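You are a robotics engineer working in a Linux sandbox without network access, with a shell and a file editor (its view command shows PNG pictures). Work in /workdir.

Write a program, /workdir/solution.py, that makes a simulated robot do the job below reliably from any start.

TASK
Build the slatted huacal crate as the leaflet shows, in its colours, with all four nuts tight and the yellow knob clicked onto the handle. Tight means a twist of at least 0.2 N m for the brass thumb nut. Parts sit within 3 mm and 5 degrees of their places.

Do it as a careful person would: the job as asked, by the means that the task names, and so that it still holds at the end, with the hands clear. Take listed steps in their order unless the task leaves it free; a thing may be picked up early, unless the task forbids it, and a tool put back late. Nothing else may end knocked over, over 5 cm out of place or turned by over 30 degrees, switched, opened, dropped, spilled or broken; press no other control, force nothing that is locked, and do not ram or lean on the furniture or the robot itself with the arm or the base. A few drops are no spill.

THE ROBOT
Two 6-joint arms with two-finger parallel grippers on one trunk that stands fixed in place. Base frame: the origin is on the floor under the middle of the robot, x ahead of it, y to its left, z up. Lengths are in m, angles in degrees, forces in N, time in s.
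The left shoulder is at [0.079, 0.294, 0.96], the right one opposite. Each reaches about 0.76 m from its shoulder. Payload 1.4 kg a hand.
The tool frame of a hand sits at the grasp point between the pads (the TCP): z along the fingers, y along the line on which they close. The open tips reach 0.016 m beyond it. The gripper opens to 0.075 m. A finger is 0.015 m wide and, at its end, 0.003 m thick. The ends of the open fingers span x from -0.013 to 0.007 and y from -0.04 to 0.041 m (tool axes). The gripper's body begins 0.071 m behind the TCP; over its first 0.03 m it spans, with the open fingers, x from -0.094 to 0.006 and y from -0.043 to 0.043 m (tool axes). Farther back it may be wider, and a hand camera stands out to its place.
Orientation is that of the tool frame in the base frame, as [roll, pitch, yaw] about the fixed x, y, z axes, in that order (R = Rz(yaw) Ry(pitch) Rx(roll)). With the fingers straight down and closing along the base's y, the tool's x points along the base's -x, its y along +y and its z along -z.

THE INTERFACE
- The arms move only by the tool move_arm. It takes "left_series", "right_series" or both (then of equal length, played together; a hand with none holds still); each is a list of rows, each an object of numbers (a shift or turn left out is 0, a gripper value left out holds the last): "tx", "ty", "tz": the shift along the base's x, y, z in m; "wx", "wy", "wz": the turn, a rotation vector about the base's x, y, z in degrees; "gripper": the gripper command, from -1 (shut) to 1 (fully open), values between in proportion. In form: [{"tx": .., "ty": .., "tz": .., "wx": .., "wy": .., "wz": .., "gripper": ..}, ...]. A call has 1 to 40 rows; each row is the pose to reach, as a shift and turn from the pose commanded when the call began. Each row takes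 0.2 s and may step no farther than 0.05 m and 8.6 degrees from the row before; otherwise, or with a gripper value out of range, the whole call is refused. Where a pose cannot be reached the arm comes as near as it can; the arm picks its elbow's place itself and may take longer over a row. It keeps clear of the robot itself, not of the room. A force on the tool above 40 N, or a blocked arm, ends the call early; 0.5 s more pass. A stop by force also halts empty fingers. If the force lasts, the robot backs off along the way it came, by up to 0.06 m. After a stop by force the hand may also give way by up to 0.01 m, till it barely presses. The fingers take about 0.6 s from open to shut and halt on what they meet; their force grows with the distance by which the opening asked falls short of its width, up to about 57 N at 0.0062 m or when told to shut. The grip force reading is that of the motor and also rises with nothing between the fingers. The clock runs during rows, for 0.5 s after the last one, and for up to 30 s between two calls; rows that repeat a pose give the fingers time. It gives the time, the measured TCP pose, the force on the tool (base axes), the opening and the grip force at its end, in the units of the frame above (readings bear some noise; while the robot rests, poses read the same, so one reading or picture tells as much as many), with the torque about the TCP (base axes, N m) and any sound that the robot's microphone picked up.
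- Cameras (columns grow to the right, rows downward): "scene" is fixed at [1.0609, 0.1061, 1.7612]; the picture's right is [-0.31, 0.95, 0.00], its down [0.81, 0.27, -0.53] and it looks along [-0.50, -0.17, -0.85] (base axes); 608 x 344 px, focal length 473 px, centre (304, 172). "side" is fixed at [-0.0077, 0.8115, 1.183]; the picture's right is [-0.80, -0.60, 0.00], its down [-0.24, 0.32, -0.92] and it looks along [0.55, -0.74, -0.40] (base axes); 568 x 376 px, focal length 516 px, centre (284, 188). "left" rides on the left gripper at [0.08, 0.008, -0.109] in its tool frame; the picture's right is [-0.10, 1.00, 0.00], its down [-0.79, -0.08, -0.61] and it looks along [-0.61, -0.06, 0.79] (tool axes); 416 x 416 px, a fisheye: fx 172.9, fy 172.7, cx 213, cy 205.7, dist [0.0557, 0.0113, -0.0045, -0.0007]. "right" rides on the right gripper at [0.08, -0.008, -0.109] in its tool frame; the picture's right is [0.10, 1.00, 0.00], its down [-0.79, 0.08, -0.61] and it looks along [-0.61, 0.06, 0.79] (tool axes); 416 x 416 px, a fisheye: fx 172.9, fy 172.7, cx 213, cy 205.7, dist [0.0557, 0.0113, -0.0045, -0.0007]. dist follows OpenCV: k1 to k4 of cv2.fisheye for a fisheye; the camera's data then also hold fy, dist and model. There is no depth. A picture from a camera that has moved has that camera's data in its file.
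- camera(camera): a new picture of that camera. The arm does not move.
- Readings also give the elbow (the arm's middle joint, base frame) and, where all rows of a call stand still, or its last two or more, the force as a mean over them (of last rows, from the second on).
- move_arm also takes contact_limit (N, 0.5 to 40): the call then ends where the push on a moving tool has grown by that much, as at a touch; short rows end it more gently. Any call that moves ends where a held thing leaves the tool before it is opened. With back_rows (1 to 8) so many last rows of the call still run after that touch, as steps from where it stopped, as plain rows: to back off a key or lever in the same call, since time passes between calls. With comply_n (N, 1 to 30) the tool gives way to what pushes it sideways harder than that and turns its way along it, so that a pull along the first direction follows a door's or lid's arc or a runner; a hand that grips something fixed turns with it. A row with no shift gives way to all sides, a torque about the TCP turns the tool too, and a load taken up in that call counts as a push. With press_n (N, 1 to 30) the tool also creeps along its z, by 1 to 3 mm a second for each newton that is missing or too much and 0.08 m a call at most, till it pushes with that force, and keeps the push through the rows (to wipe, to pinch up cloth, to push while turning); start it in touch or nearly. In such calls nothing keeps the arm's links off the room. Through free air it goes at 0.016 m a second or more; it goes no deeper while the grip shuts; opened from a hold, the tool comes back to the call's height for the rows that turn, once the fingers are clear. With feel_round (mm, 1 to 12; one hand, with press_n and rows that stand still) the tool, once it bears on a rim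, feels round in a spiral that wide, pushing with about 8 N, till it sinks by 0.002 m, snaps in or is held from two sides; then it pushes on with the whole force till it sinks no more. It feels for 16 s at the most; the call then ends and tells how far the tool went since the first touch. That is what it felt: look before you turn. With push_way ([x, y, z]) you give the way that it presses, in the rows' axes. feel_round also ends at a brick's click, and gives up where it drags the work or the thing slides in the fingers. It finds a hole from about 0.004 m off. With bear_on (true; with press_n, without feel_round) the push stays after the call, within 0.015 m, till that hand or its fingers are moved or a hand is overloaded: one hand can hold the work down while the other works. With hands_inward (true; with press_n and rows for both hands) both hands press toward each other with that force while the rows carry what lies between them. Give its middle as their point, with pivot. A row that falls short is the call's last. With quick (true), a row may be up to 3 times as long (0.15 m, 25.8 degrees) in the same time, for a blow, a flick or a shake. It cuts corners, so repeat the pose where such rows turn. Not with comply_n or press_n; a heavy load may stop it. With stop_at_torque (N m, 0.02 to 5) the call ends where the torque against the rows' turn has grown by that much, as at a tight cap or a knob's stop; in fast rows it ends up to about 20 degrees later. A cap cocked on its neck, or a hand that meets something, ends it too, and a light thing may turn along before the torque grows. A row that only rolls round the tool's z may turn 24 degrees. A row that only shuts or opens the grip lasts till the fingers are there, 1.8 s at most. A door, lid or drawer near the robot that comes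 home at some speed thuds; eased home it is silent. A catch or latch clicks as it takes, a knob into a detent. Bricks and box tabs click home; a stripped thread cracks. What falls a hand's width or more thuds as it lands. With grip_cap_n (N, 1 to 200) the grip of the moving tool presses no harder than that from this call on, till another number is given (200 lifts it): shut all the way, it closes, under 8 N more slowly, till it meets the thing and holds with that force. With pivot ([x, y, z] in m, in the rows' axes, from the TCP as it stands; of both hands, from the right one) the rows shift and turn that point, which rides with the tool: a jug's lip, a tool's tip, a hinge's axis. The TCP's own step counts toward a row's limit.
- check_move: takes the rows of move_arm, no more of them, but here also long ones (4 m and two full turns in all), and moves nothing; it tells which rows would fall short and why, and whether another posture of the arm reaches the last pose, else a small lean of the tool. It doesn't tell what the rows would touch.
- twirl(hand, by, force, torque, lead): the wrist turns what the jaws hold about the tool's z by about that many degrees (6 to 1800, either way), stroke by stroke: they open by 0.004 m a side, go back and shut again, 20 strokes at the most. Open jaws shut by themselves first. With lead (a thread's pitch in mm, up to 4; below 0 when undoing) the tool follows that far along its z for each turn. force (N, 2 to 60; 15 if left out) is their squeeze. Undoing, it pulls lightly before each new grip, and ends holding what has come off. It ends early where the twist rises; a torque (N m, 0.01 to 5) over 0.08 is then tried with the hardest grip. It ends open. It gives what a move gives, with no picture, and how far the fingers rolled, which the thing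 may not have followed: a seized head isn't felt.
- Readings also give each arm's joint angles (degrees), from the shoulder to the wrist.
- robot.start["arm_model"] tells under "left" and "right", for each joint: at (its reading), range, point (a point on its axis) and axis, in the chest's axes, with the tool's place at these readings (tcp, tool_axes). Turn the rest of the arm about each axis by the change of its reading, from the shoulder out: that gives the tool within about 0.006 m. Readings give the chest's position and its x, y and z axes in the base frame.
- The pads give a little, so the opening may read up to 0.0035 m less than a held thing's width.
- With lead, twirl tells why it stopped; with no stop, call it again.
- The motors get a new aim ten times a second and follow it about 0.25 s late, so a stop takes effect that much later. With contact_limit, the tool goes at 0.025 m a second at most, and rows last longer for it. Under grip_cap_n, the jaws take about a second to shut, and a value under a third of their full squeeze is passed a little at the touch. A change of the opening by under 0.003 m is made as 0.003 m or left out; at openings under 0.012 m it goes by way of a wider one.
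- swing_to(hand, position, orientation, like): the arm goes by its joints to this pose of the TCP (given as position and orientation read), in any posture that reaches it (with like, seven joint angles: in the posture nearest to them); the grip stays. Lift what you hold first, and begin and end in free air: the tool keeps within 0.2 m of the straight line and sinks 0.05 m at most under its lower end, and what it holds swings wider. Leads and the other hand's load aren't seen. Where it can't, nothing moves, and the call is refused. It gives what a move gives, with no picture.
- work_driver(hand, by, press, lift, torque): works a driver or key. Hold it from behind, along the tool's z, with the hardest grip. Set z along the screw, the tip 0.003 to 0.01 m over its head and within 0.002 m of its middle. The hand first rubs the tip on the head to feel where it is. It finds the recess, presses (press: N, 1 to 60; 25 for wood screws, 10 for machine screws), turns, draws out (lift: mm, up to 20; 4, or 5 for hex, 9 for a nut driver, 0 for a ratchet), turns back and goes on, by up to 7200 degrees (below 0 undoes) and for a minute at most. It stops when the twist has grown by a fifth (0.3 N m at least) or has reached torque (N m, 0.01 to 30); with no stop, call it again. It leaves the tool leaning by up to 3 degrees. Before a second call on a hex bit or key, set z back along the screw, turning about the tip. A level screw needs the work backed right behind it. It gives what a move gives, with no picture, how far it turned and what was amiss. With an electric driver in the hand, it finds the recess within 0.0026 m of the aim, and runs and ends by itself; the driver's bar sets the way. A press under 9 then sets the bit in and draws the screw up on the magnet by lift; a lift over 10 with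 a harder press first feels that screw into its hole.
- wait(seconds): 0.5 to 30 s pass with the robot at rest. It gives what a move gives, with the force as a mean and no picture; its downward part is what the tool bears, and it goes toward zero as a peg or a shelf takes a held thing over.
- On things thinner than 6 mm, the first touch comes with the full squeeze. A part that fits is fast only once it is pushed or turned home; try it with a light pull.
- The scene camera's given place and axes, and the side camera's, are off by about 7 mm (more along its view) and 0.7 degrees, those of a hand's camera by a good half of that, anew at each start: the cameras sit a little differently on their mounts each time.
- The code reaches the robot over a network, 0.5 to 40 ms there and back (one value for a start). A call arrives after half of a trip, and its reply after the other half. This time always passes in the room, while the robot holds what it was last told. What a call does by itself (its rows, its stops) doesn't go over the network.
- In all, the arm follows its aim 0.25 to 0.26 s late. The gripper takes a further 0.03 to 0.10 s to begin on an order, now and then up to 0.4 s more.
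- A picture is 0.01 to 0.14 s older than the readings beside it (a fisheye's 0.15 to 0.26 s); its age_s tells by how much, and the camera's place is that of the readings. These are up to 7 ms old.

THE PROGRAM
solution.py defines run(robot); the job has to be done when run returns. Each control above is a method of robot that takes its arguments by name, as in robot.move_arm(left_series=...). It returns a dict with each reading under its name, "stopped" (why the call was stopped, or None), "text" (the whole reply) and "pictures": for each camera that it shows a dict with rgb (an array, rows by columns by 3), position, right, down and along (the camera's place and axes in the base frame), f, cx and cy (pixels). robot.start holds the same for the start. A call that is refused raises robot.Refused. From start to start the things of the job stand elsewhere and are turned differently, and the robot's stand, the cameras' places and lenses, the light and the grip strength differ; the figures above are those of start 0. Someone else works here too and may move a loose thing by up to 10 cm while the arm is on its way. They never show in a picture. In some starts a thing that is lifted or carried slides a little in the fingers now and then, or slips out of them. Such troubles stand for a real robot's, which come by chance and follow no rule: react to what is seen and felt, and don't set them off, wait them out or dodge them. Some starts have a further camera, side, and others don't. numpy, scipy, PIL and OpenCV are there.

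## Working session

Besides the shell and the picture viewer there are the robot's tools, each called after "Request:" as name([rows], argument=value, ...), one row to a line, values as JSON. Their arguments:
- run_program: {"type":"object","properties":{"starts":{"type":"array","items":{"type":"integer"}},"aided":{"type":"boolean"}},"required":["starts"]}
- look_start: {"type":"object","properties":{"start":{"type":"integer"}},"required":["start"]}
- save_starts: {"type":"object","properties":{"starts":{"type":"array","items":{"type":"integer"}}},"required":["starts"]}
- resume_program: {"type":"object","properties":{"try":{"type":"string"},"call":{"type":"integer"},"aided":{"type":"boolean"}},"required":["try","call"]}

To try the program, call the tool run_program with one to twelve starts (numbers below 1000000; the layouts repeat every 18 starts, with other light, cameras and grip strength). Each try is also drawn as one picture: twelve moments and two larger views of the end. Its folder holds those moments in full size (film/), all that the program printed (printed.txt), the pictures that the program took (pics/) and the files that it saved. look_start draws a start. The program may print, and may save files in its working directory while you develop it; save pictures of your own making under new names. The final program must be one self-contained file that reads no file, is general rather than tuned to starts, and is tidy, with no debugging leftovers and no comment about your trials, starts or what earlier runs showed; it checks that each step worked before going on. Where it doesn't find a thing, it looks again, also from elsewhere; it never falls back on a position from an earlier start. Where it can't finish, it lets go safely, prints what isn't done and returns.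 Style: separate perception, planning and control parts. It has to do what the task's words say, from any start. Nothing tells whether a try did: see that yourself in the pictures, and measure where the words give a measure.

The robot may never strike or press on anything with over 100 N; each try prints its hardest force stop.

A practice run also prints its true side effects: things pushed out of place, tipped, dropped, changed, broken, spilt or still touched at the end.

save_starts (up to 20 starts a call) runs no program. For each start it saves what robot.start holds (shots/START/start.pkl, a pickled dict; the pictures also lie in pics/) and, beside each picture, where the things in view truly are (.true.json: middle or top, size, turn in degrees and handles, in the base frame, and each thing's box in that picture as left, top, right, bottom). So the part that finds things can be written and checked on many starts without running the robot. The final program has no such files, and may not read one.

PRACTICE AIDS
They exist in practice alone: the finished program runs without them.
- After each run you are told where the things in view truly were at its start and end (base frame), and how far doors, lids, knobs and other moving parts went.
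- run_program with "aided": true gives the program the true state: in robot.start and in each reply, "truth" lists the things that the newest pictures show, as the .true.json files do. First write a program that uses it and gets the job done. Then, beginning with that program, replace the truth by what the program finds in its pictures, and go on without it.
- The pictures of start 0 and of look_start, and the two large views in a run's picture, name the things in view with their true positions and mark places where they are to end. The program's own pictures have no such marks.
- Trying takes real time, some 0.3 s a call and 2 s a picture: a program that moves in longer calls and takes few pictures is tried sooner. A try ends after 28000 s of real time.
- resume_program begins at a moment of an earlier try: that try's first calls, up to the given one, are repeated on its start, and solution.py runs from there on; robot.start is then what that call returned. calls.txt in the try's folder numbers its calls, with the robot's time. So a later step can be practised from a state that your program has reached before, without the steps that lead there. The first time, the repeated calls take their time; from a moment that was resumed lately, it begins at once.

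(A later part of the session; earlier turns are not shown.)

```bash
cd /workdir; cat src/i_skills.py
```

```text
# --------------------------------------------------------------------------------------
# Control: handling parts
# --------------------------------------------------------------------------------------

PARK = ((0.26, 0.44, 0.97), 25, 8)
SURVEY = (((0.33, 0.45, 0.95), 75, 10), ((0.52, 0.50, 0.93), 15, 35), ((0.55, 0.27, 0.93), 10, 35),
          ((0.48, 0.08, 0.95), -25, 28), ((0.32, 0.08, 0.95), -85, 10), ((0.36, 0.28, 0.93), -50, 5), PARK)
SECOND_SURVEY = (((0.44, 0.40, 0.88), 40, 15), ((0.46, 0.22, 0.95), -10, 15), ((0.30, 0.30, 0.90), 0, 0), ((0.42, 0.56, 0.90), 60, 25))
TIGHT = 0.38
SEARCH = [radius * rot_z(math.radians(angle))[:2, 0] for radius, angles in
          ((0.0, (0,)), (0.0013, (0, 180, 120, 300, 240, 60)), (0.0026, (0, 180, 45, 225, 135, 315))) for angle in angles]


def mirrored(hand, position, heading, lean):
    """A pose that is given for the left hand, for either hand."""
    sign = hand.model.sign
    return hand_pose(np.array(position) * (1, sign, 1), heading * sign, lean)


def has_moved(before, body):
    step = difference(before, body.pose)
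    return norm(step[:3]) > 0.012 or norm(step[3:]) > 0.12


class Worker:
    """Single moves with the hands, each guided and checked by the hand's camera."""

    def __init__(self, hands, scene):
        self.hands, self.scene = hands, scene
        self.away = []

    def other(self, hand):
        return next(h for h in self.hands if h is not hand)

    def room(self, hand):
        return Room(self.scene, [body for body, _ in hand.load])

    def travel(self, hand, goal, opening=None, beside=None):
        """The other hand gets out of the way first, unless the two are to work beside each other."""
        for other in [h for h in self.away if h not in (hand, beside)]:
            self.park(other)
        self.away = [h for h in self.hands if h in (hand, beside)]
        self.go(hand, goal, opening)

    def go(self, hand, goal, opening=None):
        hand.errand = goal
        self.come_free(hand)
        if norm(goal[:3, 3] - hand.tool[:3, 3]) > 0.08:
            hand.correct()
        corners = [hand.tool] + plan_route(hand, self.room(hand), goal, max(hand.opening, opening or 0))
        poses = []
        for A, B in zip(corners, corners[1:]):
            if np.abs(A - B).max() > 1e-6:
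                poses += [*hand.model.swing(A, B, 0.03 if hand.load else 0.04), B]
        hand.must_follow(poses or [goal], opening=opening)

    def park(self, hand):
        self.go(hand, mirrored(hand, *PARK))
        self.away = [h for h in self.away if h is not hand]

    def watch(self, hand, body):
        """Look, and give up the step if the body isn't where it was planned for."""
        before = body.pose.copy()
        view = self.scene.look(hand, body)
        if body not in self.scene.bodies or has_moved(before, body):
            raise Setback(f'the {body.kind} part is not where it was')
        return view

    def close_in(self, hand, body, grasp, opening, hover=HOVER, beside=None):
        """Bring the fingers to a tool pose that is given in the body's frame."""
        self.travel(hand, backed(body.pose @ grasp, hover), opening, beside)
        self.watch(hand, body)
        hand.move(backed(body.pose @ grasp, 0.02))
        hand.settle(backed(body.pose @ grasp, 0.02), 0.002, 1)
        self.watch(hand, body)
        hand.settle(backed(body.pose @ grasp, 0.018), 0.0012, 3)
        hand.move(backed(body.pose @ grasp, 0.002), 0.007)
        hand.settle(body.pose @ grasp, 0.0012, 2)

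    def withdraw(self, hand, distance=HOVER):
        T = first_in_range(hand.model, [backed(hand.tool, share * distance) for share in (1, 0.7, 0.4)], hand.tool)
        if T is not None:
            hand.move(T, 0.015)

    def pick(self, hand, body, grasp):
        T, width = grasps_of(body).poses[grasp], grasps_of(body).widths[grasp]
        load = [body] + [b for b in self.scene.of_kind('rod') if body.kind == 'rest' and lies_on(b, body)]
        wide = Room(self.scene, load).fits_hand(np.array([backed(body.pose @ T, d) for d in (0, 0.015, 0.03)]), width + PLAY_WIDE).all()
        log('pick', hand.side, body.kind, body.position.round(3), 'grasp', apply(T, PAD)[0].round(3), np.degrees(np.arccos(-T[2, 2])).round(), wide, 't', hand.reading['time_s'])  # dev
        self.close_in(hand, body, T, width + (PLAY_WIDE if wide else PLAY_NARROW))
        log('    at', (own_step(body.pose @ T, hand.tool)[:3] * 1e3).round(1))  # dev
        hand.grip(0)
        log('    width', hand.opening, width)  # dev
        if not -0.006 < hand.opening - width < 0.003:
            hand.grip(width + PLAY_WIDE)
            self.withdraw(hand)
            self.scene.look(hand, body)
            body.unsure = (body.kind, 1) in FALLEN
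            raise Setback(f'the grasp on the {body.kind} part failed')
        hold = round_hold(T) if body.kind in ROUND and not body.tipped else inv(T)
        hold[:3, 3] = apply(inv(hand.tool), body.position) * (1, 0, 1)
        hand.carry([(b, hold @ inv(body.pose) @ b.pose) for b in load])
        hand.grasp = None if body.tipped else grasp
        hand.move(shifted(hand.tool, 0.016 * UP), 0.006)
        self.withdraw(hand, 0.03)

    def let_go(self, hand, play=PLAY_NARROW):
        hand.carry([])
        hand.grip(hand.opening + play + 0.002)

    def put(self, hand, goal):
        body = hand.load[0][0]
        log('put', hand.side, body.kind, goal[:3, 3].round(3), np.degrees(yaw_of(goal)).round())  # dev
        self.travel(hand, backed(goal @ inv(hand.hold), HOVER))
        self.scene.look(hand)
        T = goal @ inv(hand.hold)
        hand.move(shifted(T, 0.012 * UP), 0.012)
        hand.settle(shifted(T, 0.006 * UP), 0.002, 2)
        hand.move(shifted(T, -0.002 * UP), 0.003, touching=True)
        self.let_go(hand)
        for carried in [body] + [b for b in self.scene.loose if b is not body and lies_on(b, body)]:
            self.scene.lay(carried)
        self.withdraw(hand)
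        if body.tipped:
            self.inspect(body)
        else:
            self.watch(hand, body)

    def pull_floor(self, hand, T, shift, outcome):
        crate = self.scene.crate
        log('pull', hand.side, T[:3, 3].round(3), shift, 'from', state_of(crate.pose), 'to', outcome, 't', hand.reading['time_s'])  # dev
        self.close_in(hand, crate, inv(crate.pose) @ T, 0.032)
        hand.grip(0, 15)
        if hand.opening > 0.002:
            hand.move(shifted(hand.tool, shift), 0.012)
            crate.pose = pose_of(outcome)
        hand.grip(0.032)
        self.withdraw(hand, 0.06)
        self.scene.look(hand, crate)
        log('    now', state_of(crate.pose))  # dev

    def drag(self, hand, body, T, shift, outcome):
        """Pull a slat over the table with the shut fingertips pressed into one of its holes."""
        log('drag', hand.side, body.kind, T[:3, 3].round(3), shift, 'from', state_of(body.pose), 'to', outcome, 't', hand.reading['time_s'])  # dev
        self.close_in(hand, body, inv(body.pose) @ T, 0.0)
        pressed = shifted(hand.tool, -0.012 * UP)
        hand.must_follow([*line(hand.tool, pressed, 0.004, 1), *line(pressed, shifted(pressed, shift), 0.01, 1)], touching=True)
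        body.pose = pose_of(outcome)
        hand.move(shifted(hand.tool, HOVER * UP), 0.015)
        self.scene.look(hand, body)
        log('    now', state_of(body.pose))  # dev

    # ---- slats onto the posts ----

    def fitted(self, body, place):
        self.scene.loose.remove(body)
        self.scene.crate.add(body.kind, place)
        for hand in self.hands:
            hand.carry([])

    def offsets(self, body, place):
        return lead_offsets(body, self.scene.crate.pose @ place)

    def tool_for(self, hand, place, gap, aside=(0, 0)):
        """The tool's pose that holds its load this far short of a place on the crate. A rod is swung aside, not shifted."""
        kind = hand.load[0][0].kind
        shift = leads(kind)[1] @ (*aside, gap)
        return self.scene.crate.pose @ place @ (swung if kind == 'rod' else pose)(shift) @ inv(hand.hold)

    def line_up(self, hand, place, lift):
        """Bring the load's holes over their posts at this height."""
        for _ in range(5):
            offsets = self.offsets(hand.load[0][0], place) - lift * UP
            log('    over', (offsets * 1e3).round(1).ravel())  # dev
            if norm(offsets[:, :2], axis=1).max() < 0.0008 and np.abs(offsets[:, 2]).max() < 0.004:
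                return
            T = self.tool_for(hand, place, lift + 0.004 * (norm(offsets, axis=1).max() > 0.01))
            hand.approach(T)
            self.watch(hand, self.scene.crate)

    def peck(self, hand, place, rim, aside, depth=0.008):
        """Push the load lightly against a rim, and tell how far short of it the load seems to stop."""
        body, T = hand.load[0][0], self.tool_for(hand, place, rim + 0.005, aside)
        back = unit(T[:3, 3] - self.tool_for(hand, place, rim, aside)[:3, 3])
        gap = self.offsets(body, place)[:, 2].min() - rim
        if gap < 0.002:
            hand.must_follow([shifted(hand.tool, (0.006 - gap) * back)], touching=True)
        if gap < 0.002 or norm(self.offsets(body, place)[:, :2] - aside, axis=1).max() > 0.0008:
            hand.approach(T)
        hand.move(shifted(T, -(0.005 + depth) * back), 0.002, touching=True)
        log('    peck', (np.array(aside) * 1e3).round(1), ((self.offsets(body, place) - rim * UP) * 1e3).round(1).ravel(), hand.force)  # dev
        return self.offsets(body, place)[:, 2].max() - rim

    def lift_off(self, hand, place, rim):
        hand.move(shifted(hand.tool, (rim + 0.006 - self.offsets(hand.load[0][0], place)[:, 2].min()) * UP), 0.006)
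        self.scene.look(hand, self.scene.crate)

    def pass_ends(self, hand, place, top):
        """Try the slat here and there till it is on the ends of both posts."""
        for k, aside in enumerate(SEARCH + SEARCH[:7]):
            if k % 3 == 1:
                self.lift_off(hand, place, top)
            if k == 0 or k % 3 == 1:
                self.line_up(hand, place, top + 0.004)
            if self.peck(hand, place, top, 1.4 * aside, 0.013) < -0.006:
                return
        raise Setback('a slat would not go on the posts')

    def pass_shoulders(self, hand, place, rim):
        """Press the slat on the shoulders below the threads and wobble it till it is past them."""
        body = hand.load[0][0]
        for round_ in range(9):
            if round_ in (3, 6):
                self.lift_off(hand, place, rim)
            T = self.tool_for(hand, place, rim - 0.011)
            hand.must_follow([*wobbling(T, 0.008, round_), *[shifted(T, -0.005 * UP)] * 3], touching=True)
            log('    down', round_, ((self.offsets(body, place)[:, 2] - rim) * 1e3).round(1), np.round(hand.force))  # dev
            if -0.007 < self.offsets(body, place)[:, 2].max() - rim < -0.003:
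                hand.move(shifted(T, -0.01 * UP), 0.005, touching=True)
                log('    deeper', ((self.offsets(body, place)[:, 2] - rim) * 1e3).round(1), np.round(hand.force))  # dev
            if self.offsets(body, place)[:, 2].max() - rim < -0.007:
                return
        raise Setback('a slat sticks at the threads')

    def thread(self, hand, place):
        """Set the held slat on two posts and lead it down to its place."""
        crate, body = self.scene.crate, hand.load[0][0]
        top = POST_TOP - place[2, 3]
        log('thread', hand.side, body.kind, place[:3, 3], 't', hand.reading['time_s'])  # dev
        self.travel(hand, self.tool_for(hand, place, top + 0.022))
        self.watch(hand, crate)
        self.pass_ends(hand, place, top)
        self.pass_shoulders(hand, place, top - THREAD)
        drop, _ = lowest_release(hand.model, self.room(hand), crate.pose @ place, inv(hand.hold), hand.opening + 0.002)
        hand.follow([*line(hand.tool, self.tool_for(hand, place, drop - 0.002), 0.008, 1)], touching=True, contact_limit=15)
        log('    led', drop, (self.offsets(body, place) * 1e3).round(1).ravel())  # dev
        if self.offsets(body, place)[:, 2].max() > drop + 0.007:
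            hand.must_follow(wobbling(self.tool_for(hand, place, drop - 0.004), 0.005), touching=True)
            log('    again', drop, (self.offsets(body, place) * 1e3).round(1).ravel())  # dev
        if self.offsets(body, place)[:, 2].max() > drop + 0.007:
            raise Setback('a slat sticks on the posts')
        self.fitted(body, place)
        self.let_go(hand)
        hand.move(shifted(hand.tool, (top + 0.012 - drop) * UP), 0.02)
        self.scene.look(hand, crate)

    # ---- nuts ----

    def find_post(self, hand, place):
        """A first touch beside the bore tells how low the nut hangs; then try here and there till it sinks."""
        crate, body = self.scene.crate, hand.load[0][0]
        for _ in range(3):
            self.watch(hand, crate)
            self.line_up(hand, place, THREAD + 0.006)
            height = self.peck(hand, place, THREAD, (0, 0.005))
            sight = body.position + NUT_H / 2 * UP - (hand.tool @ hand.mount)[:3, 3]
            hand.carry([(body, inv(hand.tool) @ shifted(body.pose, -np.clip(height, -0.005, 0.007) * sight / sight[2]))])
            hand.move(shifted(hand.tool, 0.008 * UP), 0.004)
            hand.approach(self.tool_for(hand, place, THREAD + 0.006))
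            self.watch(hand, crate)
            if any(self.peck(hand, place, THREAD, aside) < -0.0027 for aside in SEARCH):
                return
            hand.move(shifted(hand.tool, 0.012 * UP), 0.004)
        raise Setback('a nut would not go on its post')

    def start_nut(self, hand, seat):
        """Set the held nut on a post and give it a first turn."""
        body = hand.load[0][0]
        places = plan_stroke(hand.model, self.scene.crate, seat, inv(hand.hold))[3:]
        log('nut', hand.side, seat[:3, 3], len(places), 't', hand.reading['time_s'])  # dev
        self.travel(hand, self.tool_for(hand, places[0], THREAD + 0.018))
        self.find_post(hand, places[0])
        hand.must_follow([self.tool_for(hand, place, THREAD - 0.01) for place in places[::2]], touching=True)
        log('    turned', (self.offsets(body, seat)[0] * 1e3).round(1), hand.force, hand.torque)  # dev
        hand.move(shifted(hand.tool, 0.001 * UP), touching=True)
        self.fitted(body, shifted(seat, NUT_TRAVEL * UP))
        self.let_go(hand)
        self.withdraw(hand, 0.025)

    def stroke(self, hand, seat, places, pace, force, torque):
        """Take the nut anew and turn it through these places; the angle turned, and whether the torque stopped it."""
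        crate = self.scene.crate
        self.watch(hand, crate)
        hand.settle(crate.pose @ places[0] @ NUT_GRIP, 0.0012, 2)
        hand.grip(0, force)
        if abs(hand.opening - 2 * NUT_R) > 0.004:
            if hand.opening < 2 * NUT_COLLAR_R:
                crate.take_off(seat, 0.01)
            raise Setback('a nut is not where it should be')
        start, way = hand.tool, [shifted(crate.pose @ place @ NUT_GRIP, -0.001 * UP) for place in places]
        free = hand.follow([T for A, B in zip(way, way[1:]) for T in line(A, B, 1, pace)], touching=True, stop_at_torque=torque)
        turned = (yaw_of(start) - yaw_of(hand.tool) + 0.3) % (2 * math.pi) - 0.3
        log('    stroke', round(math.degrees(turned)), 'w', hand.opening, hand.force, hand.torque, (hand.reading['stopped'] or '')[:60], (state_of(crate.pose) * (1e3, 1e3, 57.3)).round(1), hand.reading['time_s'], hand.reading.get('heard', ''))  # dev
        stiff = 'torque' in (hand.reading['stopped'] or '') or hand.torque[2] > torque + 0.03
        self.let_go(hand)
        return turned, stiff

    def turn_back(self, hand, places):
        """With the fingers open round the nut, go back to the first of its places."""
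        way = self.scene.crate.pose @ places @ NUT_GRIP
        now = np.argmin([norm(rotvec(inv(hand.tool) @ T)) for T in way])
        hand.must_follow([*way[now::-5], way[0], way[0]], quick=True)

    def reach_nut(self, hand, place, beside=None):
        crate = self.scene.crate
        self.close_in(hand, crate, place @ NUT_GRIP, 2 * NUT_R + PLAY_NARROW + 0.002, 0.03, beside)

    def run_down(self, hand, seat):
        """Turn a nut down its thread till it bears."""
        crate, lift = self.scene.crate, NUT_TRAVEL
        log('run down', hand.side, seat[:3, 3])  # dev
        self.reach_nut(hand, shifted(plan_stroke(hand.model, crate, seat, NUT_GRIP)[0], lift * UP))
        for _ in range(24):
            places = pose(lift * UP) @ plan_stroke(hand.model, crate, seat, NUT_GRIP)
            self.turn_back(hand, places)
            turned, stiff = self.stroke(hand, seat, places[::2], 0.15, 20, 0.12)
            lift = max(0.0, lift - PITCH * turned / (2 * math.pi))
            if stiff:
                break
        self.withdraw(hand, 0.025)
        log('    lift', lift)  # dev
        crate.take_off(seat, 0.01)
        crate.add('nut', seat)

    def tighten(self, hand, seat, helper):
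        """Tighten a nut that bears, while the other hand holds the crate; True once it has twice withstood the torque."""
        places = plan_stroke(hand.model, self.scene.crate, seat, NUT_GRIP)
        strokes = [places[max(0, len(places) // 2 + first):][:7] for first in (-9, -4, 2)]
        log('tighten', hand.side, seat[:3, 3])  # dev
        self.reach_nut(hand, strokes[0][0], helper)
        withstood = 0
        for places in strokes * 3:
            if withstood < 2:
                withstood += self.stroke(hand, seat, places, 0.03, 200, TIGHT)[1]
        self.withdraw(hand, 0.03)
        return withstood == 2

    def hold_crate(self, hand, beside=None):
        """Take the nearer lug and bear down on it a little."""
        self.close_in(hand, self.scene.crate, plan_lug_grasp(hand, self.scene), LUG_W + PLAY_WIDE, beside=beside)
        hand.grip(0)
        log('hold', hand.side, hand.opening)  # dev
        hand.move(shifted(hand.tool, -0.008 * UP), 0.004, touching=True)

    def release_crate(self, hand):
        hand.move(shifted(hand.tool, 0.001 * UP), 0.004, touching=True)
        self.let_go(hand, PLAY_WIDE)
        self.withdraw(hand)

    # ---- the handle ----

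    def pass_eye(self, hand, seat, rim, aim):
        """Try the rod here and there till it goes well past a lug's face."""
        for aside in aim + 1.5 * np.array(SEARCH * 2):
            hand.approach(self.tool_for(hand, seat, rim + 0.007, aside))
            self.watch(hand, self.scene.crate)
            if self.peck(hand, seat, rim, aside, 0.012) < -0.005:
                hand.move(self.tool_for(hand, seat, rim - 0.024, aside), 0.004, touching=True)
                log('      pushed', ((self.offsets(hand.load[0][0], seat)[0] - rim * UP) * 1e3).round(1), hand.force)  # dev
                if self.offsets(hand.load[0][0], seat)[0, 2] < rim - 0.015:
                    return
            hand.move(self.tool_for(hand, seat, rim + 0.007, aside), 0.004, touching=True)
        raise Setback('the rod would not go into an eye')

    def push_rod(self, hand, seat, gap, aim, pace):
        hand.move(self.tool_for(hand, seat, gap, aim), pace, touching=True, contact_limit=12)
        self.watch(hand, self.scene.crate)
        log('      at', (self.offsets(hand.load[0][0], seat)[0] * 1e3).round(1), hand.force)  # dev
        if self.offsets(hand.load[0][0], seat)[0, 2] > gap + 0.016:
            raise Setback('the rod sticks in an eye')

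    def insert_rod(self, hand, seat):
        """Lead the held rod through both eyes while the other hand holds the crate."""
        crate, body, helper = self.scene.crate, hand.load[0][0], self.other(hand)
        first, second = ROD_L - HEAD_L, SPIGOT + LUG_T
        log('rod', hand.side, 't', hand.reading['time_s'])  # dev
        self.travel(hand, self.tool_for(hand, seat, first + 0.025))
        self.hold_crate(helper, hand)
        self.scene.look(helper, crate)
        self.watch(hand, crate)
        self.line_up(hand, seat, first + 0.007)
        # The tip sinks as it presses, so it is aimed a little high.
        aim = ((0.0015 * UP - tip_shift(self.watch(hand, crate), body)) @ leads('rod')[1])[:2]
        self.pass_eye(hand, seat, first, aim)
        for gap in (0.14, 0.085, second + 0.014):
            self.push_rod(hand, seat, gap, aim, 0.01)
        self.pass_eye(hand, seat, second, aim)
        self.push_rod(hand, seat, -0.008, aim, 0.004)
        self.fitted(body, seat)
        self.let_go(hand)
        self.release_crate(helper)
        self.withdraw(hand)

    def find_tip(self, hand, seat):
        """Try the knob here and there till it goes onto the rod's tip; the pictures tell, for the crate may give way instead."""
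        self.line_up(hand, seat, SPIGOT + 0.006)
        for aside in SEARCH * 2:
            self.peck(hand, seat, SPIGOT, 1.3 * aside, 0.012)
            self.watch(hand, self.scene.crate)
            log('      seen', ((self.offsets(hand.load[0][0], seat)[0] - SPIGOT * UP) * 1e3).round(1))  # dev
            if self.offsets(hand.load[0][0], seat)[0, 2] < SPIGOT - 0.003:
                return
        raise Setback("the knob would not go onto the rod's tip")

    def click_on(self, hand, rod_seat):
        """Push the held knob on the rod's tip while the other hand pushes against it at the rod's head."""
        crate, body, seat, helper = self.scene.crate, hand.load[0][0], rod_seat @ KNOB_SEAT, self.other(hand)
        log('knob', hand.side, 't', hand.reading['time_s'])  # dev
        self.travel(hand, self.tool_for(hand, seat, SPIGOT + 0.025))
        self.close_in(helper, crate, rod_seat @ GRASPS['rod'].poses[-1], 2 * HEAD_R + PLAY_WIDE, beside=hand)
        helper.grip(0)
        log('    head', helper.opening)  # dev
        if abs(helper.opening - 2 * HEAD_R) > 0.005:
            raise Setback("the rod's head is not where it should be")
        along = (crate.pose @ rod_seat)[:3, 0]
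        helper.move(shifted(helper.tool, 0.008 * along), 0.003, touching=True)
        self.scene.look(hand, crate)
        self.find_tip(hand, seat)
        if not press_together(hand, helper, along):
            raise Setback('the knob did not click')
        self.fitted(body, seat)
        for step in (self.let_go, self.withdraw):
            step(hand)
            step(helper)

    def move_crate(self, hand, grasp, goal):
        """Slide the finished crate over the table by its handle."""
        crate = self.scene.crate
        log('crate', hand.side, state_of(goal))  # dev
        self.close_in(hand, crate, grasp, 2 * ROD_R + PLAY_WIDE)
        hand.grip(0)
        if abs(hand.opening - 2 * ROD_R) > 0.005:
            raise Setback('the grasp on the handle failed')
        hand.must_follow([shifted(T, 0.003 * UP) for T in line(hand.tool, goal @ grasp, 0.012, 0.05)], touching=True)
        hand.move(shifted(hand.tool, -0.002 * UP), touching=True)
        crate.pose = pose_of(state_of(hand.tool @ inv(grasp)))
        self.let_go(hand, PLAY_WIDE)
        self.withdraw(hand)
        self.scene.look(hand, crate)

    # ---- after a setback ----

    def come_free(self, hand):
        """Let go of whatever a hand holds fast, or draw its load back out of the crate."""
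        if hand.shut and not hand.load:
            self.let_go(hand, PLAY_WIDE)
            self.withdraw(hand)
        elif hand.load:
            body, crate = hand.load[0][0], Room(self.scene, self.scene.loose)
            back, points = body.pose[:3, :3] @ leads(body.kind)[1][:, 2], outline_points(body.shape)
            clear = [d for d in np.arange(0, 0.27, 0.01) if crate.clear(shifted(body.pose, d * back + 0.003 * UP), points, 0)]
            if clear and clear[0] > 0:
                log('  draw back', clear[0])  # dev
                hand.move(shifted(hand.tool, (clear[0] + 0.008) * back), 0.006, touching=True)

    def back_off(self, hand):
        """Get a hand and its load out of whatever they were at."""
        if hand.load and hand.opening < 0.006:
            log('  lost', hand.load[0][0].kind)  # dev
            for body, _ in hand.load:
                self.scene.lose(body)
            hand.carry([])
            hand.grip(0.04)
            self.scene.look(hand)
        if hand.shut:
            self.come_free(hand)
        elif hand in self.away:
            self.withdraw(hand)

    def inspect(self, body):
        """Find a part that may have fallen over anew, from close above."""
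        look = plan_inspection(self.scene, self.hands, body)
        log('inspect', body.kind, body.position, look and look[0].side)  # dev
        body.unsure = False
        if look:
            self.travel(*look, 0.04)
            self.scene.lose(body)
            self.scene.look(look[0])
            if body.kind in self.scene.missing():
                raise Setback(f'the {body.kind} part is not where it was')

    def look_round(self, wanted):
        """Look over the table from one place after another till a part of this kind turns up."""
        for spec, hand in itertools.product(SURVEY + SECOND_SURVEY, self.hands):
            if wanted in self.scene.missing() and not hand.load:
                with contextlib.suppress(Setback):
                    self.go(hand, mirrored(hand, *spec))
                    self.scene.look(hand)


def press_together(hand, helper, along):
    """Push the hands toward each other, harder and harder, while both stay where they are; True at a snap."""
    pair, ways = (hand, helper), (-along, along)
    starts, aims = [h.tool for h in pair], [h.aim for h in pair]
    pushes, snapped = [np.zeros(6), np.zeros(6)], False
    for _ in range(14):
        errors = [difference(h.tool, T) for h, T in zip(pair, starts)]
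        closed = (errors[0] - errors[1])[:3] @ along
        errors[0][:3] -= closed * along
        for h, push, error, way in zip(pair, pushes, errors, ways):
            push += 0.8 * error + np.r_[0.007 * way + 0.0007 * h.force[2] * UP, 0, 0, 0]
        reading = move_together(pair, [displaced(T, push) for T, push in zip(aims, pushes)])
        log('    press %.1f' % (closed * 1e3), hand.force, helper.force, (errors[0][:3] * 1e3).round(1), (errors[1][:3] * 1e3).round(1), (reading['stopped'] or '')[:70], reading.get('heard'))  # dev
        snapped = heard(reading, 'snap') or heard(reading, 'click')
        if snapped or not ran_through(reading) or norm(hand.force) > 35:
            break
    move_together(pair, aims)
    log('    eased %.1f' % (1e3 * (difference(hand.tool, starts[0]) - difference(helper.tool, starts[1]))[:3] @ along), hand.force, helper.force)  # dev
    return snapped


def wobbling(T, size, round_=0):
    """Poses that cross over a pose to and fro and twist a little, in a way that changes from round to round."""
    phases = (np.arange(1, 17) + 16 * round_) * math.pi / 4
    return [displaced(T, size * np.r_[math.sin(a) * rot_z(0.18 * a)[:, 0], 0, 0, 4.4 * math.sin(0.69 * a)]) for a in phases] + [T]
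```

```bash
cd /workdir; cat src/f_world.py
```

```text
# --------------------------------------------------------------------------------------
# Perception: calibration and the map of the table
# --------------------------------------------------------------------------------------

MAP_CELL, MAP_CORNER, MAP_SIZE = 0.002, np.array([0.0, -0.9]), (480, 900)


def cells(points):
    """Rows and columns of the map under these points."""
    ij = np.rint((np.asarray(points)[..., :2] - MAP_CORNER) / MAP_CELL).astype(int)
    return np.clip(ij[..., 0], 0, MAP_SIZE[0] - 1), np.clip(ij[..., 1], 0, MAP_SIZE[1] - 1)


def disc(radius):
    n = round(radius / MAP_CELL)
    return (np.hypot(*np.mgrid[-n:n + 1, -n:n + 1]) < n + 0.5).astype(np.uint8)


def draw_heights(heights, body):
    """Raise a map of heights over the table to the body's top."""
    corners = np.array([(x, y, z) for x in (1, -1) for y in (1, -1) for z in (1, -1)])
    ring = np.arange(12) * math.pi / 6
    solids = [centre + half * corners for centre, half, _ in body.shape.boxes]
    for centre, axis, radius, half, *_ in body.shape.cylinders:
        u = np.roll(np.abs(axis), 1)
        rim = centre + radius * (np.outer(np.cos(ring), u) + np.outer(np.sin(ring), np.cross(axis, u)))
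        solids.append(np.vstack([rim + half * axis, rim - half * axis]))
    for solid in solids:
        points = apply(body.pose, solid)
        i, j = cells(points)
        window = heights[i.min():i.max() + 1, j.min():j.max() + 1]
        patch = np.zeros(window.shape, np.float32)
        outline = cv2.convexHull(np.column_stack([j - j.min(), i - i.min()]).astype(np.int32))
        np.maximum(window, cv2.fillConvexPoly(patch, outline, float(points[:, 2].max() - TABLE_Z)), out=window)
    return heights


def height_map(bodies):
    heights = np.zeros(MAP_SIZE, np.float32)
    for body in bodies:
        draw_heights(heights, body)
    return heights


class Shot:
    """A survey picture, the arm's joints when it was taken, and the parts found in it."""

    def __init__(self, hand):
        self.hand, self.joints, self.view, self.found = hand, hand.joints, hand.view(), []


class Calibration:
    """The errors of both arms, found from survey shots."""

    DOUBT = np.repeat([0.004, 0.006, 0.035], (3, 3, 6))
    PLAY = np.repeat([0.0007, 0.002], 3)

    def __init__(self, hands, shots):
        self.hands, self.shots = hands, shots
        self.doubt, self.play = np.tile(self.DOUBT, len(hands)), np.tile(self.PLAY, len(shots))
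        self.errors = np.concatenate([hand.model.errors for hand in hands])

    def cameras(self, errors):
        for hand, own in zip(self.hands, errors.reshape(len(self.hands), -1)):
            hand.model.set_errors(own.copy())
        return [shot.hand.model.tool(shot.joints) @ shot.hand.mount for shot in self.shots]

    def _solve(self, misfit):
        self.errors = least_squares(lambda e: np.r_[misfit(self.cameras(e)), e / self.doubt], self.errors,
                                    loss='soft_l1', x_scale=self.doubt, ftol=1e-3, max_nfev=20).x
        for shot, T in zip(self.shots, self.cameras(self.errors)):
            shot.view.pose = T

    def by_edges(self, shown, reaches):
        """From the edges of the given bodies in each shot."""
        def steps(starts, ends):
            return np.concatenate([own_step(A, B) for A, B in zip(starts, ends)])

        views = [shot.view for shot in self.shots]
        before = self.cameras(self.errors)
        moves = np.array([steps(before, self.cameras(self.errors + change)) for change in np.diag(self.doubt)])
        fit_views(views, shown, moves.T @ moves + np.diag(self.play ** 2), reaches)
        self._solve(lambda cameras: steps(cameras, [view.pose for view in views]) / self.play)

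    def by_pairs(self, gate):
        """From the places of parts that were found in two shots."""
        shots = self.shots
        pairs = [(i, j, a, b) for i, one in enumerate(shots) for j, other in enumerate(shots[:i])
                 for a in one.found for b in other.found if same_part(a, b, 0.12 if KIT[a.kind] == 1 else gate)]
        sighted = [(i, body) for i, shot in enumerate(shots) for body in shot.found]
        taken_by, bodies = [i for i, _ in sighted], [body for _, body in sighted]
        first, second = ([bodies.index(pair[k]) for pair in pairs] for k in (2, 3))
        before = np.array([shot.view.pose for shot in shots])
        rays = np.array([apply(inv(before[i]), body.position) for i, body in sighted])

        def places(cameras):
            T = np.array(cameras)[taken_by]
            d = np.einsum('nij,nj->ni', T[:, :3, :3], rays)
            return T[:, :3, 3] + d * (TABLE_Z - T[:, 2, 3:]) / d[:, 2:]

        def misfit(cameras):
            p = places(cameras)
            return np.r_[(p[first] - p[second])[:, :2].ravel() / 0.003, (np.array(cameras) - before)[:, 2].ravel() / 0.01]

        self._solve(misfit)
        for (i, body), place in zip(sighted, places([shot.view.pose for shot in shots])):
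            body.pose = pose(place, rot_z(yaw_of(shots[i].view.pose @ inv(before[i]) @ body.pose)))


def same_part(a, b, distance):
    turn = wrap(yaw_of(a.pose) - yaw_of(b.pose), math.pi)
    return a.kind == b.kind and norm(a.position - b.position) < distance and (a.kind in ROUND or abs(turn) < 0.2)


def merge_findings(shots, known=()):
    """One body for each part: the nearest sighting of those that most shots agree on."""
    sighted = sorted(((norm(body.position - shot.view.pose[:3, 3]), body) for shot in shots for body in shot.found),
                     key=lambda pair: pair[0])
    groups = []
    for distance, body in sighted:
        group = next((g for g in groups if same_part(g[0], body, 0.015)), None)
        if group is None:
            groups.append([body, 1 / distance])
        else:
            group[1] += 1 / distance
    bodies = list(known)
    for body, _ in sorted(groups, key=lambda g: (g[0].kind not in ('floor', 'rod'), -g[1])):
        if sum(b.kind == body.kind for b in bodies) < KIT[body.kind] and not any(overlap(body, b) for b in bodies):
            bodies.append(body)
    return bodies[len(known):]


def table_maps(views, bodies):
    """Where the table is, and where something stands on it that is no part of the kit."""
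    step = 3
    i, j = np.mgrid[:MAP_SIZE[0]:step, :MAP_SIZE[1]:step] + (step - 1) / 2
    points = np.stack([i * MAP_CELL + MAP_CORNER[0], j * MAP_CELL + MAP_CORNER[1], np.full(i.shape, TABLE_Z)], -1)
    bare = np.zeros(i.shape, np.uint8)
    for view in views:
        uv = view.pixels(points)
        near = norm(points - view.pose[:3, 3], axis=-1) < 0.55
        bare |= near & view.sees(uv) & (view.sample(uv, tint_shares(view)['table']) > 0.7)
    bare = cv2.resize(cv2.morphologyEx(bare, cv2.MORPH_OPEN, np.ones((3, 3))), MAP_SIZE[::-1], interpolation=cv2.INTER_NEAREST)
    table = cv2.fillConvexPoly(np.zeros_like(bare), cv2.convexHull(cv2.findNonZero(bare)), 1)
    parts = cv2.dilate((height_map(bodies) > 0).astype(np.uint8), disc(0.012))
    return table > 0, cv2.morphologyEx(table & ~(bare | parts) & 1, cv2.MORPH_OPEN, disc(0.02)) > 0


# --------------------------------------------------------------------------------------
# Perception: keeping track of the parts
# --------------------------------------------------------------------------------------

POSTS = np.array([(x, y, 0.0) for x in (POST_X, -POST_X) for y in (POST_Y, -POST_Y)])
HALF_TURN = pose(rotation=rot_z(math.pi))


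def state_of(T):
    return np.array([T[0, 3], T[1, 3], yaw_of(T)])


def pose_of(state):
    return pose((state[0], state[1], TABLE_Z), rot_z(state[2]))


def slat_places(layer):
    """The two places of a layer's slats on the floor."""
    z = DECK_TOP + layer * SLAT_H
    if layer % 2:
        return [pose((0, y, z)) for y in (POST_Y, -POST_Y)]
    return [pose((x, 0, z), rot_z(math.pi / 2)) for x in (POST_X, -POST_X)]


def lies_on(rod, rest):
    if (rod.kind, rest.kind) != ('rod', 'rest'):
        return False
    offset = apply(inv(rest.pose), rod.position)
    return abs(offset[0]) < 0.05 and abs(offset[1]) < 0.008


class Crate(Body):
    """The floor with all that has been put on it."""

    def add(self, kind, place):
        self.parts.append((kind, place))
        self.shape = self.shape.joined(SHAPES[kind], place)

    def take_off(self, place, within):
        kept = [part for part in self.parts if norm(part[1][:3, 3] - place[:3, 3]) > within]
        self.parts, self.shape = [], SHAPES['floor']
        for part in kept:
            self.add(*part)

    def place_of(self, kind):
        return [place for own, place in self.parts if own == kind]

    def free(self, places):
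        return [T for T in places if all(norm(T[:3, 3] - taken[:3, 3]) > 0.005 for _, taken in self.parts)]


class Scene:
    """What is believed to be where, checked against every new picture."""

    def __init__(self, bodies, table, clutter):
        self.crate = Crate('floor', next(b.pose for b in bodies if b.kind == 'floor'))
        self.loose = [b for b in bodies if b.kind != 'floor']
        self.table, self.clutter, self.fallen = table, clutter, set()

    @property
    def bodies(self):
        return [self.crate] + self.loose

    def of_kind(self, kind):
        return [b for b in self.loose if b.kind == kind]

    def missing(self):
        kinds = [b.kind for b in self.bodies] + [kind for kind, _ in self.crate.parts]
        return [kind for kind in KIT if kinds.count(kind) < KIT[kind]]

    def lay(self, body):
        """Take a part to lie on the table; the rod lies lower and aslant unless it is on its rest."""
        body.pose = pose_of(state_of(body.pose))
        if body.kind == 'rod' and not any(lies_on(body, other) for other in self.loose):
            body.pose = shifted(body.pose @ swung((ROD_R - HEAD_R) * UP), (HEAD_R - ROD_Z) * UP)

    def lose(self, body):
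        """Forget where a part is; when it turns up again, it may lie on any side."""
        self.loose = [b for b in self.loose if b is not body]
        self.fallen |= {body.kind} & {kind for kind, _ in FALLEN}

    def look(self, hand, focus=None):
        """Fix the hand's pose by the parts in view, and their poses and that of its load by the hand."""
        hand.forget_tilt()
        view = hand.view()
        expected, load = view.pose.copy(), [body for body, _ in hand.load]
        for _ in range(2):
            view.pose = expected.copy()
            near = [b for b in self.bodies if b not in load
                    and (b is focus or norm(b.position - expected[:3, 3]) < 0.3 + b.shape.radius)]
            doubtful = self._fit_all(view, near, load, focus)
            if not any([self._look_for(view, body, matched) for body, matched in doubtful]):
                break
        hand.correct(view.pose @ inv(expected))
        log('    look', hand.robot.n, (own_step(expected, view.pose)[:3] * 1e3).round(1), np.degrees(norm(own_step(expected, view.pose)[3:])).round(2), self.note)  # dev
        if load and not load[0].tipped:
            self._look_at_load(hand, view, near)
        for body in find(view, self.missing(), self.bodies, 0.33, self.fallen):
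            if body.kind in self.missing():
                body.unsure = body.kind in self.fallen and body.kind in ROUND and norm(body.position - expected[:3, 3]) > 0.23
                log('      found', body.kind, body.position, 'tipped', body.tipped, 'unsure', body.unsure)  # dev
                self.loose.append(body)
                self.lay(body)
        return view

    def _fit_all(self, view, bodies, load, focus):
        """Returns the bodies that fit badly. Round parts are too small to tell where the camera is."""
        free, reaches = (0.005, 0.05), (7, 4, 2.5, 1.5, 1.5)
        if any(body.kind == 'rod' for body in load[:1]):
            # From behind the rod, the crate shows too little of itself to tell a turn from a shift.
            free = (0.003, 0.003)
        elif focus is self.crate and focus.parts:
            align_by_colour(view, focus)
            reaches = reaches[1:]
        for body in bodies:
            body.may_slide(*(free if body in (focus, self.crate) else (0.001, 0.01)))
        doubtful = []
        self.note = ''  # dev
        for is_round, camera_doubt in ((False, (0.002, 0.003)), (True, (0, 0))):
            group = [b for b in bodies if (b.kind in ROUND) == is_round]
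            if group:
                others = load + [b for b in bodies if b not in group]
                for body, matched, shown in zip(group, *fit(view, group, camera_doubt, reaches, others).agreement()):
                    if shown >= 14 and matched < shown * (0.33 if body.parts else 0.75 if body is focus else 0.45):
                        doubtful.append((body, matched))
                    self.note += ' %s%s%d/%d' % ('*' * (body is focus), body.kind[:3], matched, shown) if body in (focus, self.crate) or body in dict(doubtful) else ''  # dev
        return doubtful

    def _look_at_load(self, hand, view, others):
        """The load may sit a little along the fingers from where it was gripped, or have slid or tipped between them."""
        body, hold = hand.load[0]
        others = others + [b for b, _ in hand.load[1:]]
        across, upright = np.abs(hold[1, :3]) > 0.7, np.array([False, False, True])

        def attempt(doubt, slide=(0.0, 0.0, 0.0), tip=0.0):
            body.pose, body.doubt = hand.tool @ pose(rotation=rot_y(tip)) @ hold @ pose(slide), doubt
            edges = fit(view, [body], (0, 0), (6, 4, 2.5, 1.5, 1.5), others, Outline if body.kind == 'nut' else Edges)
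            matched, shown = edges.agreement()
            return matched[0] / (shown[0] + 2), body.pose, matched[0], shown[0]

        tight = np.r_[np.where(across, 0.0005, np.where(upright, 0.0003, 0.002)), 0, 0, 0 if body.kind in ROUND else 0.008]
        loose = np.r_[np.where(across, 0.0005, 0.003), np.where(across, 0.05, 0.008) * (body.kind not in ROUND)]
        best = first = attempt(np.array([0.0005, 0.0007, 0.002, 0, 0.03, 0.008]) if body.kind == 'rod' else tight)
        if first[0] < 0.6:
            slides = [-depth * UP for depth in (0, 0.005, 0.01)] + [d * np.cross(across, UP) for d in (0.008, -0.008, 0.016, -0.016)]
            tips = () if body.kind in ROUND else (0.04, 0.08, 0.13) if body.kind == 'rod' else (0.1, 0.2)
            slipped = max([attempt(loose, slide) for slide in slides] + [attempt(loose, tip=way * tip) for tip in tips for way in (1, -1)],
                          key=lambda result: result[0])
            best = slipped if slipped[0] > max(0.65, first[0] + 0.2) else first
        log('      load %d/%d %d/%d' % (*first[2:], *best[2:]), (own_step(hand.tool @ hold, best[1])[:3] * 1e3).round(1), np.degrees(own_step(hand.tool @ hold, best[1])[3:]).round(1))  # dev
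        change = inv(hand.tool) @ best[1] @ inv(hold) if best[0] > 0.35 else np.eye(4)
        hand.carry([(b, change @ T) for b, T in hand.load])

    def _look_for(self, view, body, matched):
        """A part doesn't look as it should: True if it turns out to have been moved, or to be gone from there."""
        others = [b for b in self.bodies if b is not body]
        if body.parts:
            found, needed = [relocate(view, body).may_slide(0.008, 0.08)], 1.4 * matched + 15
            fit(view, found, reaches=(7, 4), others=others)
        else:
            found, needed = [] if body.tipped else find(view, [body.kind], others, 0.35), 1.15 * matched
        found = [b for b in found if fit(view, [b], reaches=(2, 1.5), others=others).agreement()[0][0] > needed]
        if found:
            log('      refound', body.kind, body.position, [b.position for b in found])  # dev
            T = min(found, key=lambda b: norm(b.position - body.position)).pose
            body.pose = T if body.kind == 'rod' or T[:3, 0] @ body.pose[:3, 0] > 0 else T @ HALF_TURN
            self.lay(body)
        elif body is not self.crate and bare_share(view, body, others) > 0.4:
            self.loose.remove(body)
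            log('      gone', body.kind, body.position)  # dev
        return bool(found) or body not in self.bodies


def bare_share(view, body, others):
    """How much of where the body would be seen shows the table instead."""
    _, height, inside, _ = stencil(body.kind)
    uv = view.pixels(apply(body.pose, np.column_stack([inside, np.full(len(inside), height)])))
    uv = uv[view.sees(uv) & (cast(view.pose[:3, 3], view.rays(uv), [body] + others)[3] == 0)]
    return view.sample(uv, tint_shares(view)['table']).mean() if len(uv) > 3 else math.nan
```

```bash
cd /workdir; for s in 3 7 10 17; do echo "=== $s"; grep -n -B4 -A2 "SETBACK" runs/029_start$s/dev.txt | cut -c1-200 | head -50; done; cat tmp/t2.py; cat tmp/cl.py tmp/jl.py
```

```text
=== 3
31-    look 92 [-1.1  0.4 -0.3] 0.1  *blu87/112
32-    look 95 [-0.1 -0.1  0.1] 0.07  *blu91/112
33-    at [-0.5  0.5 -0.6]
34-    width 0.0137 0.014
35:SETBACK 104 the right arm was stopped: out of reach
36-put right blue [ 0.32 -0.48  0.74] -30.0
37-    look 106 [0.4 0.8 0.4] 0.02 
--
42-    look 114 [0.4 0.8 0.6] 0.27  flo281/360 *kno40/40
43-    look 117 [-0.4 -0.9  0.3] 0.29  flo250/324 *kno38/40
44-    at [ 0.3 -0.1 -0.1]
45-    width 0.0228 0.0236
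46:SETBACK 125 the right arm was stopped: out of reach
47-put right knob [ 0.32 -0.32  0.74] 90.0
48-    look 128 [-2.   0.1 -0.4] 0.15 
=== 7
17-    look 54 [1.2 0.6 0.2] 0.15  flo0/0 sho7/16 *blu78/110
18-    look 56 [ 0.9  0.6 -2.1] 0.23  flo0/0 *blu81/111
19-    at [ 0.   0.1 -0.4]
20-    width 0.0135 0.014
21:SETBACK 66 the right arm was stopped: out of reach
22-put right blue [ 0.34 -0.42  0.74] 135.0
23-    look 68 [-2.8 -1.   0.1] 0.08 
=== 10
37-    look 101 [ 1.5  0.9 -1.1] 0.32  flo157/241 *blu91/115
38-    look 104 [ 0.4  0.1 -0.5] 0.28  flo130/207 *blu85/116
39-    at [ 0.5  0.2 -0.5]
40-    width 0.0133 0.014
41:SETBACK 115 the right arm was stopped: out of reach
42-put right blue [ 0.32 -0.22  0.74] 120.0
43-    look 118 [0.  0.7 0.8] 0.38  flo39/73
--
80-    look 188 [-0.1 -2.6 -1.8] 0.19 
81-      found nut [0.4802 0.5588 0.74  ] tipped 1 unsure True
82-inspect nut [0.4802 0.5588 0.74  ] left
83-    look 190 [-1.3 -1.2 -0.7] 0.09 
84:SETBACK 190 the nut part is not where it was
85-    look 193 [-1.2  0.7 -0.6] 0.09 
86-    look 195 [-0.  -0.1 -0.1] 0.04 
87-    look 197 [ 0.6 -1.7 -0.7] 0.13 
88-      found nut [0.4825 0.5584 0.74  ] tipped 1 unsure True
89-inspect nut [0.4825 0.5584 0.74  ] left
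90-    look 199 [-1.2 -1.  -0.3] 0.07 
91:SETBACK 199 the nut part is not where it was
92-    look 202 [-1.1  0.9 -0.8] 0.11 
93-    look 204 [ 0.1  0.1 -0.1] 0.03 
94-    look 206 [ 0.9 -1.4 -1. ] 0.13 
95-      found nut [0.4827 0.5586 0.74  ] tipped 1 unsure True
96-inspect nut [0.4827 0.5586 0.74  ] left
97-    look 208 [-1.4 -0.7 -0.4] 0.09 
98:SETBACK 208 the nut part is not where it was
99-    look 211 [-1.7  0.7 -0.7] 0.18 
100-    look 213 [ 0.1 -0.1  0.1] 0.02 
=== 17
27-STORY blue ['0', 'check0']
28-pick right knob [ 0.468 -0.489  0.74 ] grasp 0.0 0.0 True t 98.7
29-      refound knob [ 0.4679 -0.4891  0.74  ] [array([ 0.4616, -0.4323,  0.74  ])]
30-    look 76 [-1.3  0.5  0.9] 0.17  *kno38/40
31:SETBACK 76 the knob part is not where it was
32-STORY knob ['S:the knob part is not where it ', 'MISSING']
33-pick right short [ 0.321 -0.441  0.74 ] grasp 0.0 18.0 True t 102.7
import pickle,sys,glob,numpy as np,re
for run in sorted(glob.glob('/workdir/runs/02[3-7]*/log.pkl')):
    f=open(run,'rb'); mx={'left':[], 'right':[]}
    while True:
        try: n,name,kw,r=pickle.load(f)
        except EOFError: break
        if name!='move_arm': continue
        t=r['text']
        for s in mx:
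            if s+'_series' in kw:
                mx[s].append(r[s+'_joint angles'][0])
                if 'as far as' in t or 'itself' in t:
                    print(run.split('/')[-2],n,s,r[s+'_joint angles'],r[s+'_position'],[l for l in t.split('\n') if 'as far as' in l or 'itself' in l][0][:330])
    print(run.split('/')[-2],{s:(min(v),max(v)) for s,v in mx.items() if v})
import pickle,sys,numpy as np
np.set_printoptions(suppress=True,linewidth=200)
run,a,b=sys.argv[1],int(sys.argv[2]),int(sys.argv[3]); f=open(f'/workdir/runs/{run}/log.pkl','rb')
while True:
    try: n,name,kw,r=pickle.load(f)
    except EOFError: break
    if n>b: break
    if n<a or name=='camera': continue
    for s in ('left','right'):
        if s+'_series' in kw:
            rows=kw[s+'_series']; l=rows[-1]
            print(n,s[0],len(rows),'cmd',*['%.0f'%(l.get(k,0)*1e3) for k in('tx','ty','tz')],'/',*['%.0f'%l.get(k,0) for k in('wx','wy','wz')],'g%.2f'%l['gripper'] if 'gripper' in l else '','pos',*['%.1f'%(x*1e3) for x in r[s+'_position']],'yaw %.1f'%r[s+'_orientation'][2],'F',*['%.0f'%x for x in r[s+'_force']],'T',*r[s+'_torque'],'w %.1f'%(r[s+'_grip_width']*1e3),(r['stopped'] or '')[:70])
import pickle,sys,numpy as np
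run,a,b=sys.argv[1],int(sys.argv[2]),int(sys.argv[3]); f=open(f'/workdir/runs/{run}/log.pkl','rb')
while True:
    try: n,name,kw,r=pickle.load(f)
    except EOFError: break
    if n>b: break
    if n<a or name=='camera': continue
    for s in ('left','right'):
        if s+'_series' in kw: print(n,s[0],len(kw[s+'_series']),r[s+'_joint angles'],r[s+'_position'],r[s+'_orientation'],r[s+'_force'],(r['text'].split('\n')[0] if len(sys.argv)>4 else '')[:260])
```

```bash
cd /workdir; python3 tmp/jl.py 029_start3 100 106 x; python3 tmp/jl.py 029_start3 121 127 x; python3 tmp/jl.py 029_start7 62 67 x;  python3 tmp/jl.py 029_start10 111 116 x
```

```text
100 r 2 [-13.5, 16.5, 0.0, 131.0, 20.7, 78.6, -45.6] [0.3493, -0.3672, 0.7944] [-179.4, 16.4, -146.6] [-0.9, 1.1, 1.8] time_s: 127.3
101 r 4 [-13.6, 14.7, 0.0, 130.1, 24.3, 78.6, -45.4] [0.3453, -0.3665, 0.8052] [179.9, 15.8, -147.1] [-1.0, -0.1, -1.0] time_s: 128.6
102 r 3 [-14.2, 9.7, 0.0, 128.4, 31.1, 78.6, -45.8] [0.3397, -0.3688, 0.8335] [179.9, 15.7, -147.4] [-0.5, 0.7, -0.7] time_s: 129.7
103 r 20 [-49.0, -24.5, 0.0, 132.3, 22.6, 49.4, 7.3] [0.3309, -0.44, 1.0218] [133.7, 44.6, 123.3] [1.0, -1.8, 1.1] time_s: 134.5
104 r 16 [-62.5, 10.7, 0.0, 161.0, -48.2, 38.1, 16.9] [0.3121, -0.4835, 0.8584] [117.4, 42.2, 103.5] [0.3, 0.0, 0.6] time_s: 137.2
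105 r 20 [-35.3, 9.1, 0.0, 126.8, 27.6, 89.8, -5.9] [0.3036, -0.4775, 0.8433] [-178.5, 16.4, 150.8] [-1.1, -0.8, 0.2] time_s: 142.1
121 r 1 [22.6, 39.1, 0.0, 105.6, 36.4, 90.0, 20.8] [0.3601, -0.1578, 0.7602] [-179.7, -1.0, -178.2] [0.2, -0.4, 0.9] time_s: 157.3
122 r 2 [22.6, 39.1, 0.0, 105.6, 36.4, 90.0, 20.8] [0.3601, -0.1578, 0.7602] [-179.7, -1.0, -178.2] [0.0, 0.2, 0.6] time_s: 158.3
123 r 4 [22.5, 37.4, 0.0, 105.5, 38.3, 89.8, 20.8] [0.3581, -0.1587, 0.7714] [-179.7, -1.2, -178.2] [-0.7, 0.1, -0.6] time_s: 159.6
124 r 3 [22.5, 33.6, 0.0, 104.0, 43.5, 89.8, 20.7] [0.3584, -0.1588, 0.7998] [-179.8, -1.1, -178.2] [0.3, 0.6, 0.1] time_s: 160.7
125 r 18 [-6.4, -20.8, 0.0, 163.3, -6.8, 90.7, -1.9] [0.3173, -0.3326, 0.8461] [-177.5, 44.3, 176.2] [-0.4, -0.2, 1.2] time_s: 164.8
126 r 20 [6.4, 0.5, 0.0, 125.9, 53.5, 92.7, -85.3] [0.3157, -0.3232, 0.8886] [-179.7, -2.6, -88.3] [0.7, -0.3, 0.3] time_s: 169.9
127 r 5 [6.6, 11.9, 0.0, 135.8, 32.0, 92.7, -85.3] [0.3178, -0.3221, 0.8048] [-179.5, -2.7, -88.1] [0.6, 1.0, 0.1] time_s: 171.4
62 r 2 [-7.1, 16.2, 0.0, 131.5, 35.0, 105.3, 91.1] [0.3221, -0.334, 0.7924] [-177.5, 15.3, 82.5] [0.1, 0.8, 0.3] time_s: 86.2
63 r 4 [-7.3, 14.1, 0.0, 130.5, 38.7, 105.3, 91.1] [0.3194, -0.3346, 0.8055] [-176.9, 15.3, 82.5] [-2.0, 0.1, -0.5] time_s: 87.5
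64 r 3 [-6.6, 10.0, 0.0, 127.6, 46.1, 105.3, 91.7] [0.3191, -0.3312, 0.834] [-176.7, 15.3, 82.7] [-0.4, -1.2, -1.0] time_s: 88.7
65 r 20 [-47.3, -26.5, 0.0, 147.7, 9.9, 39.7, 31.2] [0.328, -0.3803, 0.9855] [117.0, 22.5, 111.7] [1.1, -1.3, -0.2] time_s: 93.4
66 r 15 [-55.4, 14.4, 0.0, 164.2, -50.9, 29.1, 20.5] [0.3214, -0.4098, 0.8535] [110.9, 33.7, 112.7] [0.5, 0.3, -0.2] time_s: 96.1
67 r 19 [-23.8, 6.8, 0.0, 130.7, 27.4, 93.9, 21.1] [0.3221, -0.4108, 0.839] [178.1, 15.6, 134.3] [0.4, -0.5, 0.4] time_s: 100.7
111 r 2 [23.2, 21.6, 0.0, 123.5, 33.3, 107.8, 70.6] [0.3392, -0.1925, 0.7934] [-175.5, 17.3, 133.0] [0.0, -0.3, 0.3] time_s: 148.2
112 r 4 [23.2, 20.2, 0.0, 122.8, 36.1, 107.8, 70.6] [0.3366, -0.194, 0.8029] [-174.9, 17.1, 133.2] [0.1, 0.1, -1.1] time_s: 149.6
113 r 3 [23.9, 16.0, 0.0, 120.5, 42.8, 107.8, 71.3] [0.3332, -0.1916, 0.8323] [-174.8, 17.1, 133.3] [1.0, 0.2, -0.5] time_s: 150.7
114 r 20 [-12.9, -27.2, 0.0, 152.4, -0.8, 37.0, 26.3] [0.3287, -0.2131, 0.9802] [113.8, 32.6, 148.7] [0.6, -0.7, -0.1] time_s: 155.4
115 r 12 [-16.3, 35.9, 0.0, 168.4, -77.3, 34.2, 22.8] [0.3188, -0.2224, 0.8013] [113.8, 32.8, 148.6] [1.5, -0.3, 0.7] time_s: 158.2
116 r 20 [17.7, -1.7, 0.0, 124.7, 53.4, 102.9, 76.2] [0.3016, -0.2181, 0.8947] [179.6, 13.4, 121.1] [-0.5, -1.5, -1.5] time_s: 163.1
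```

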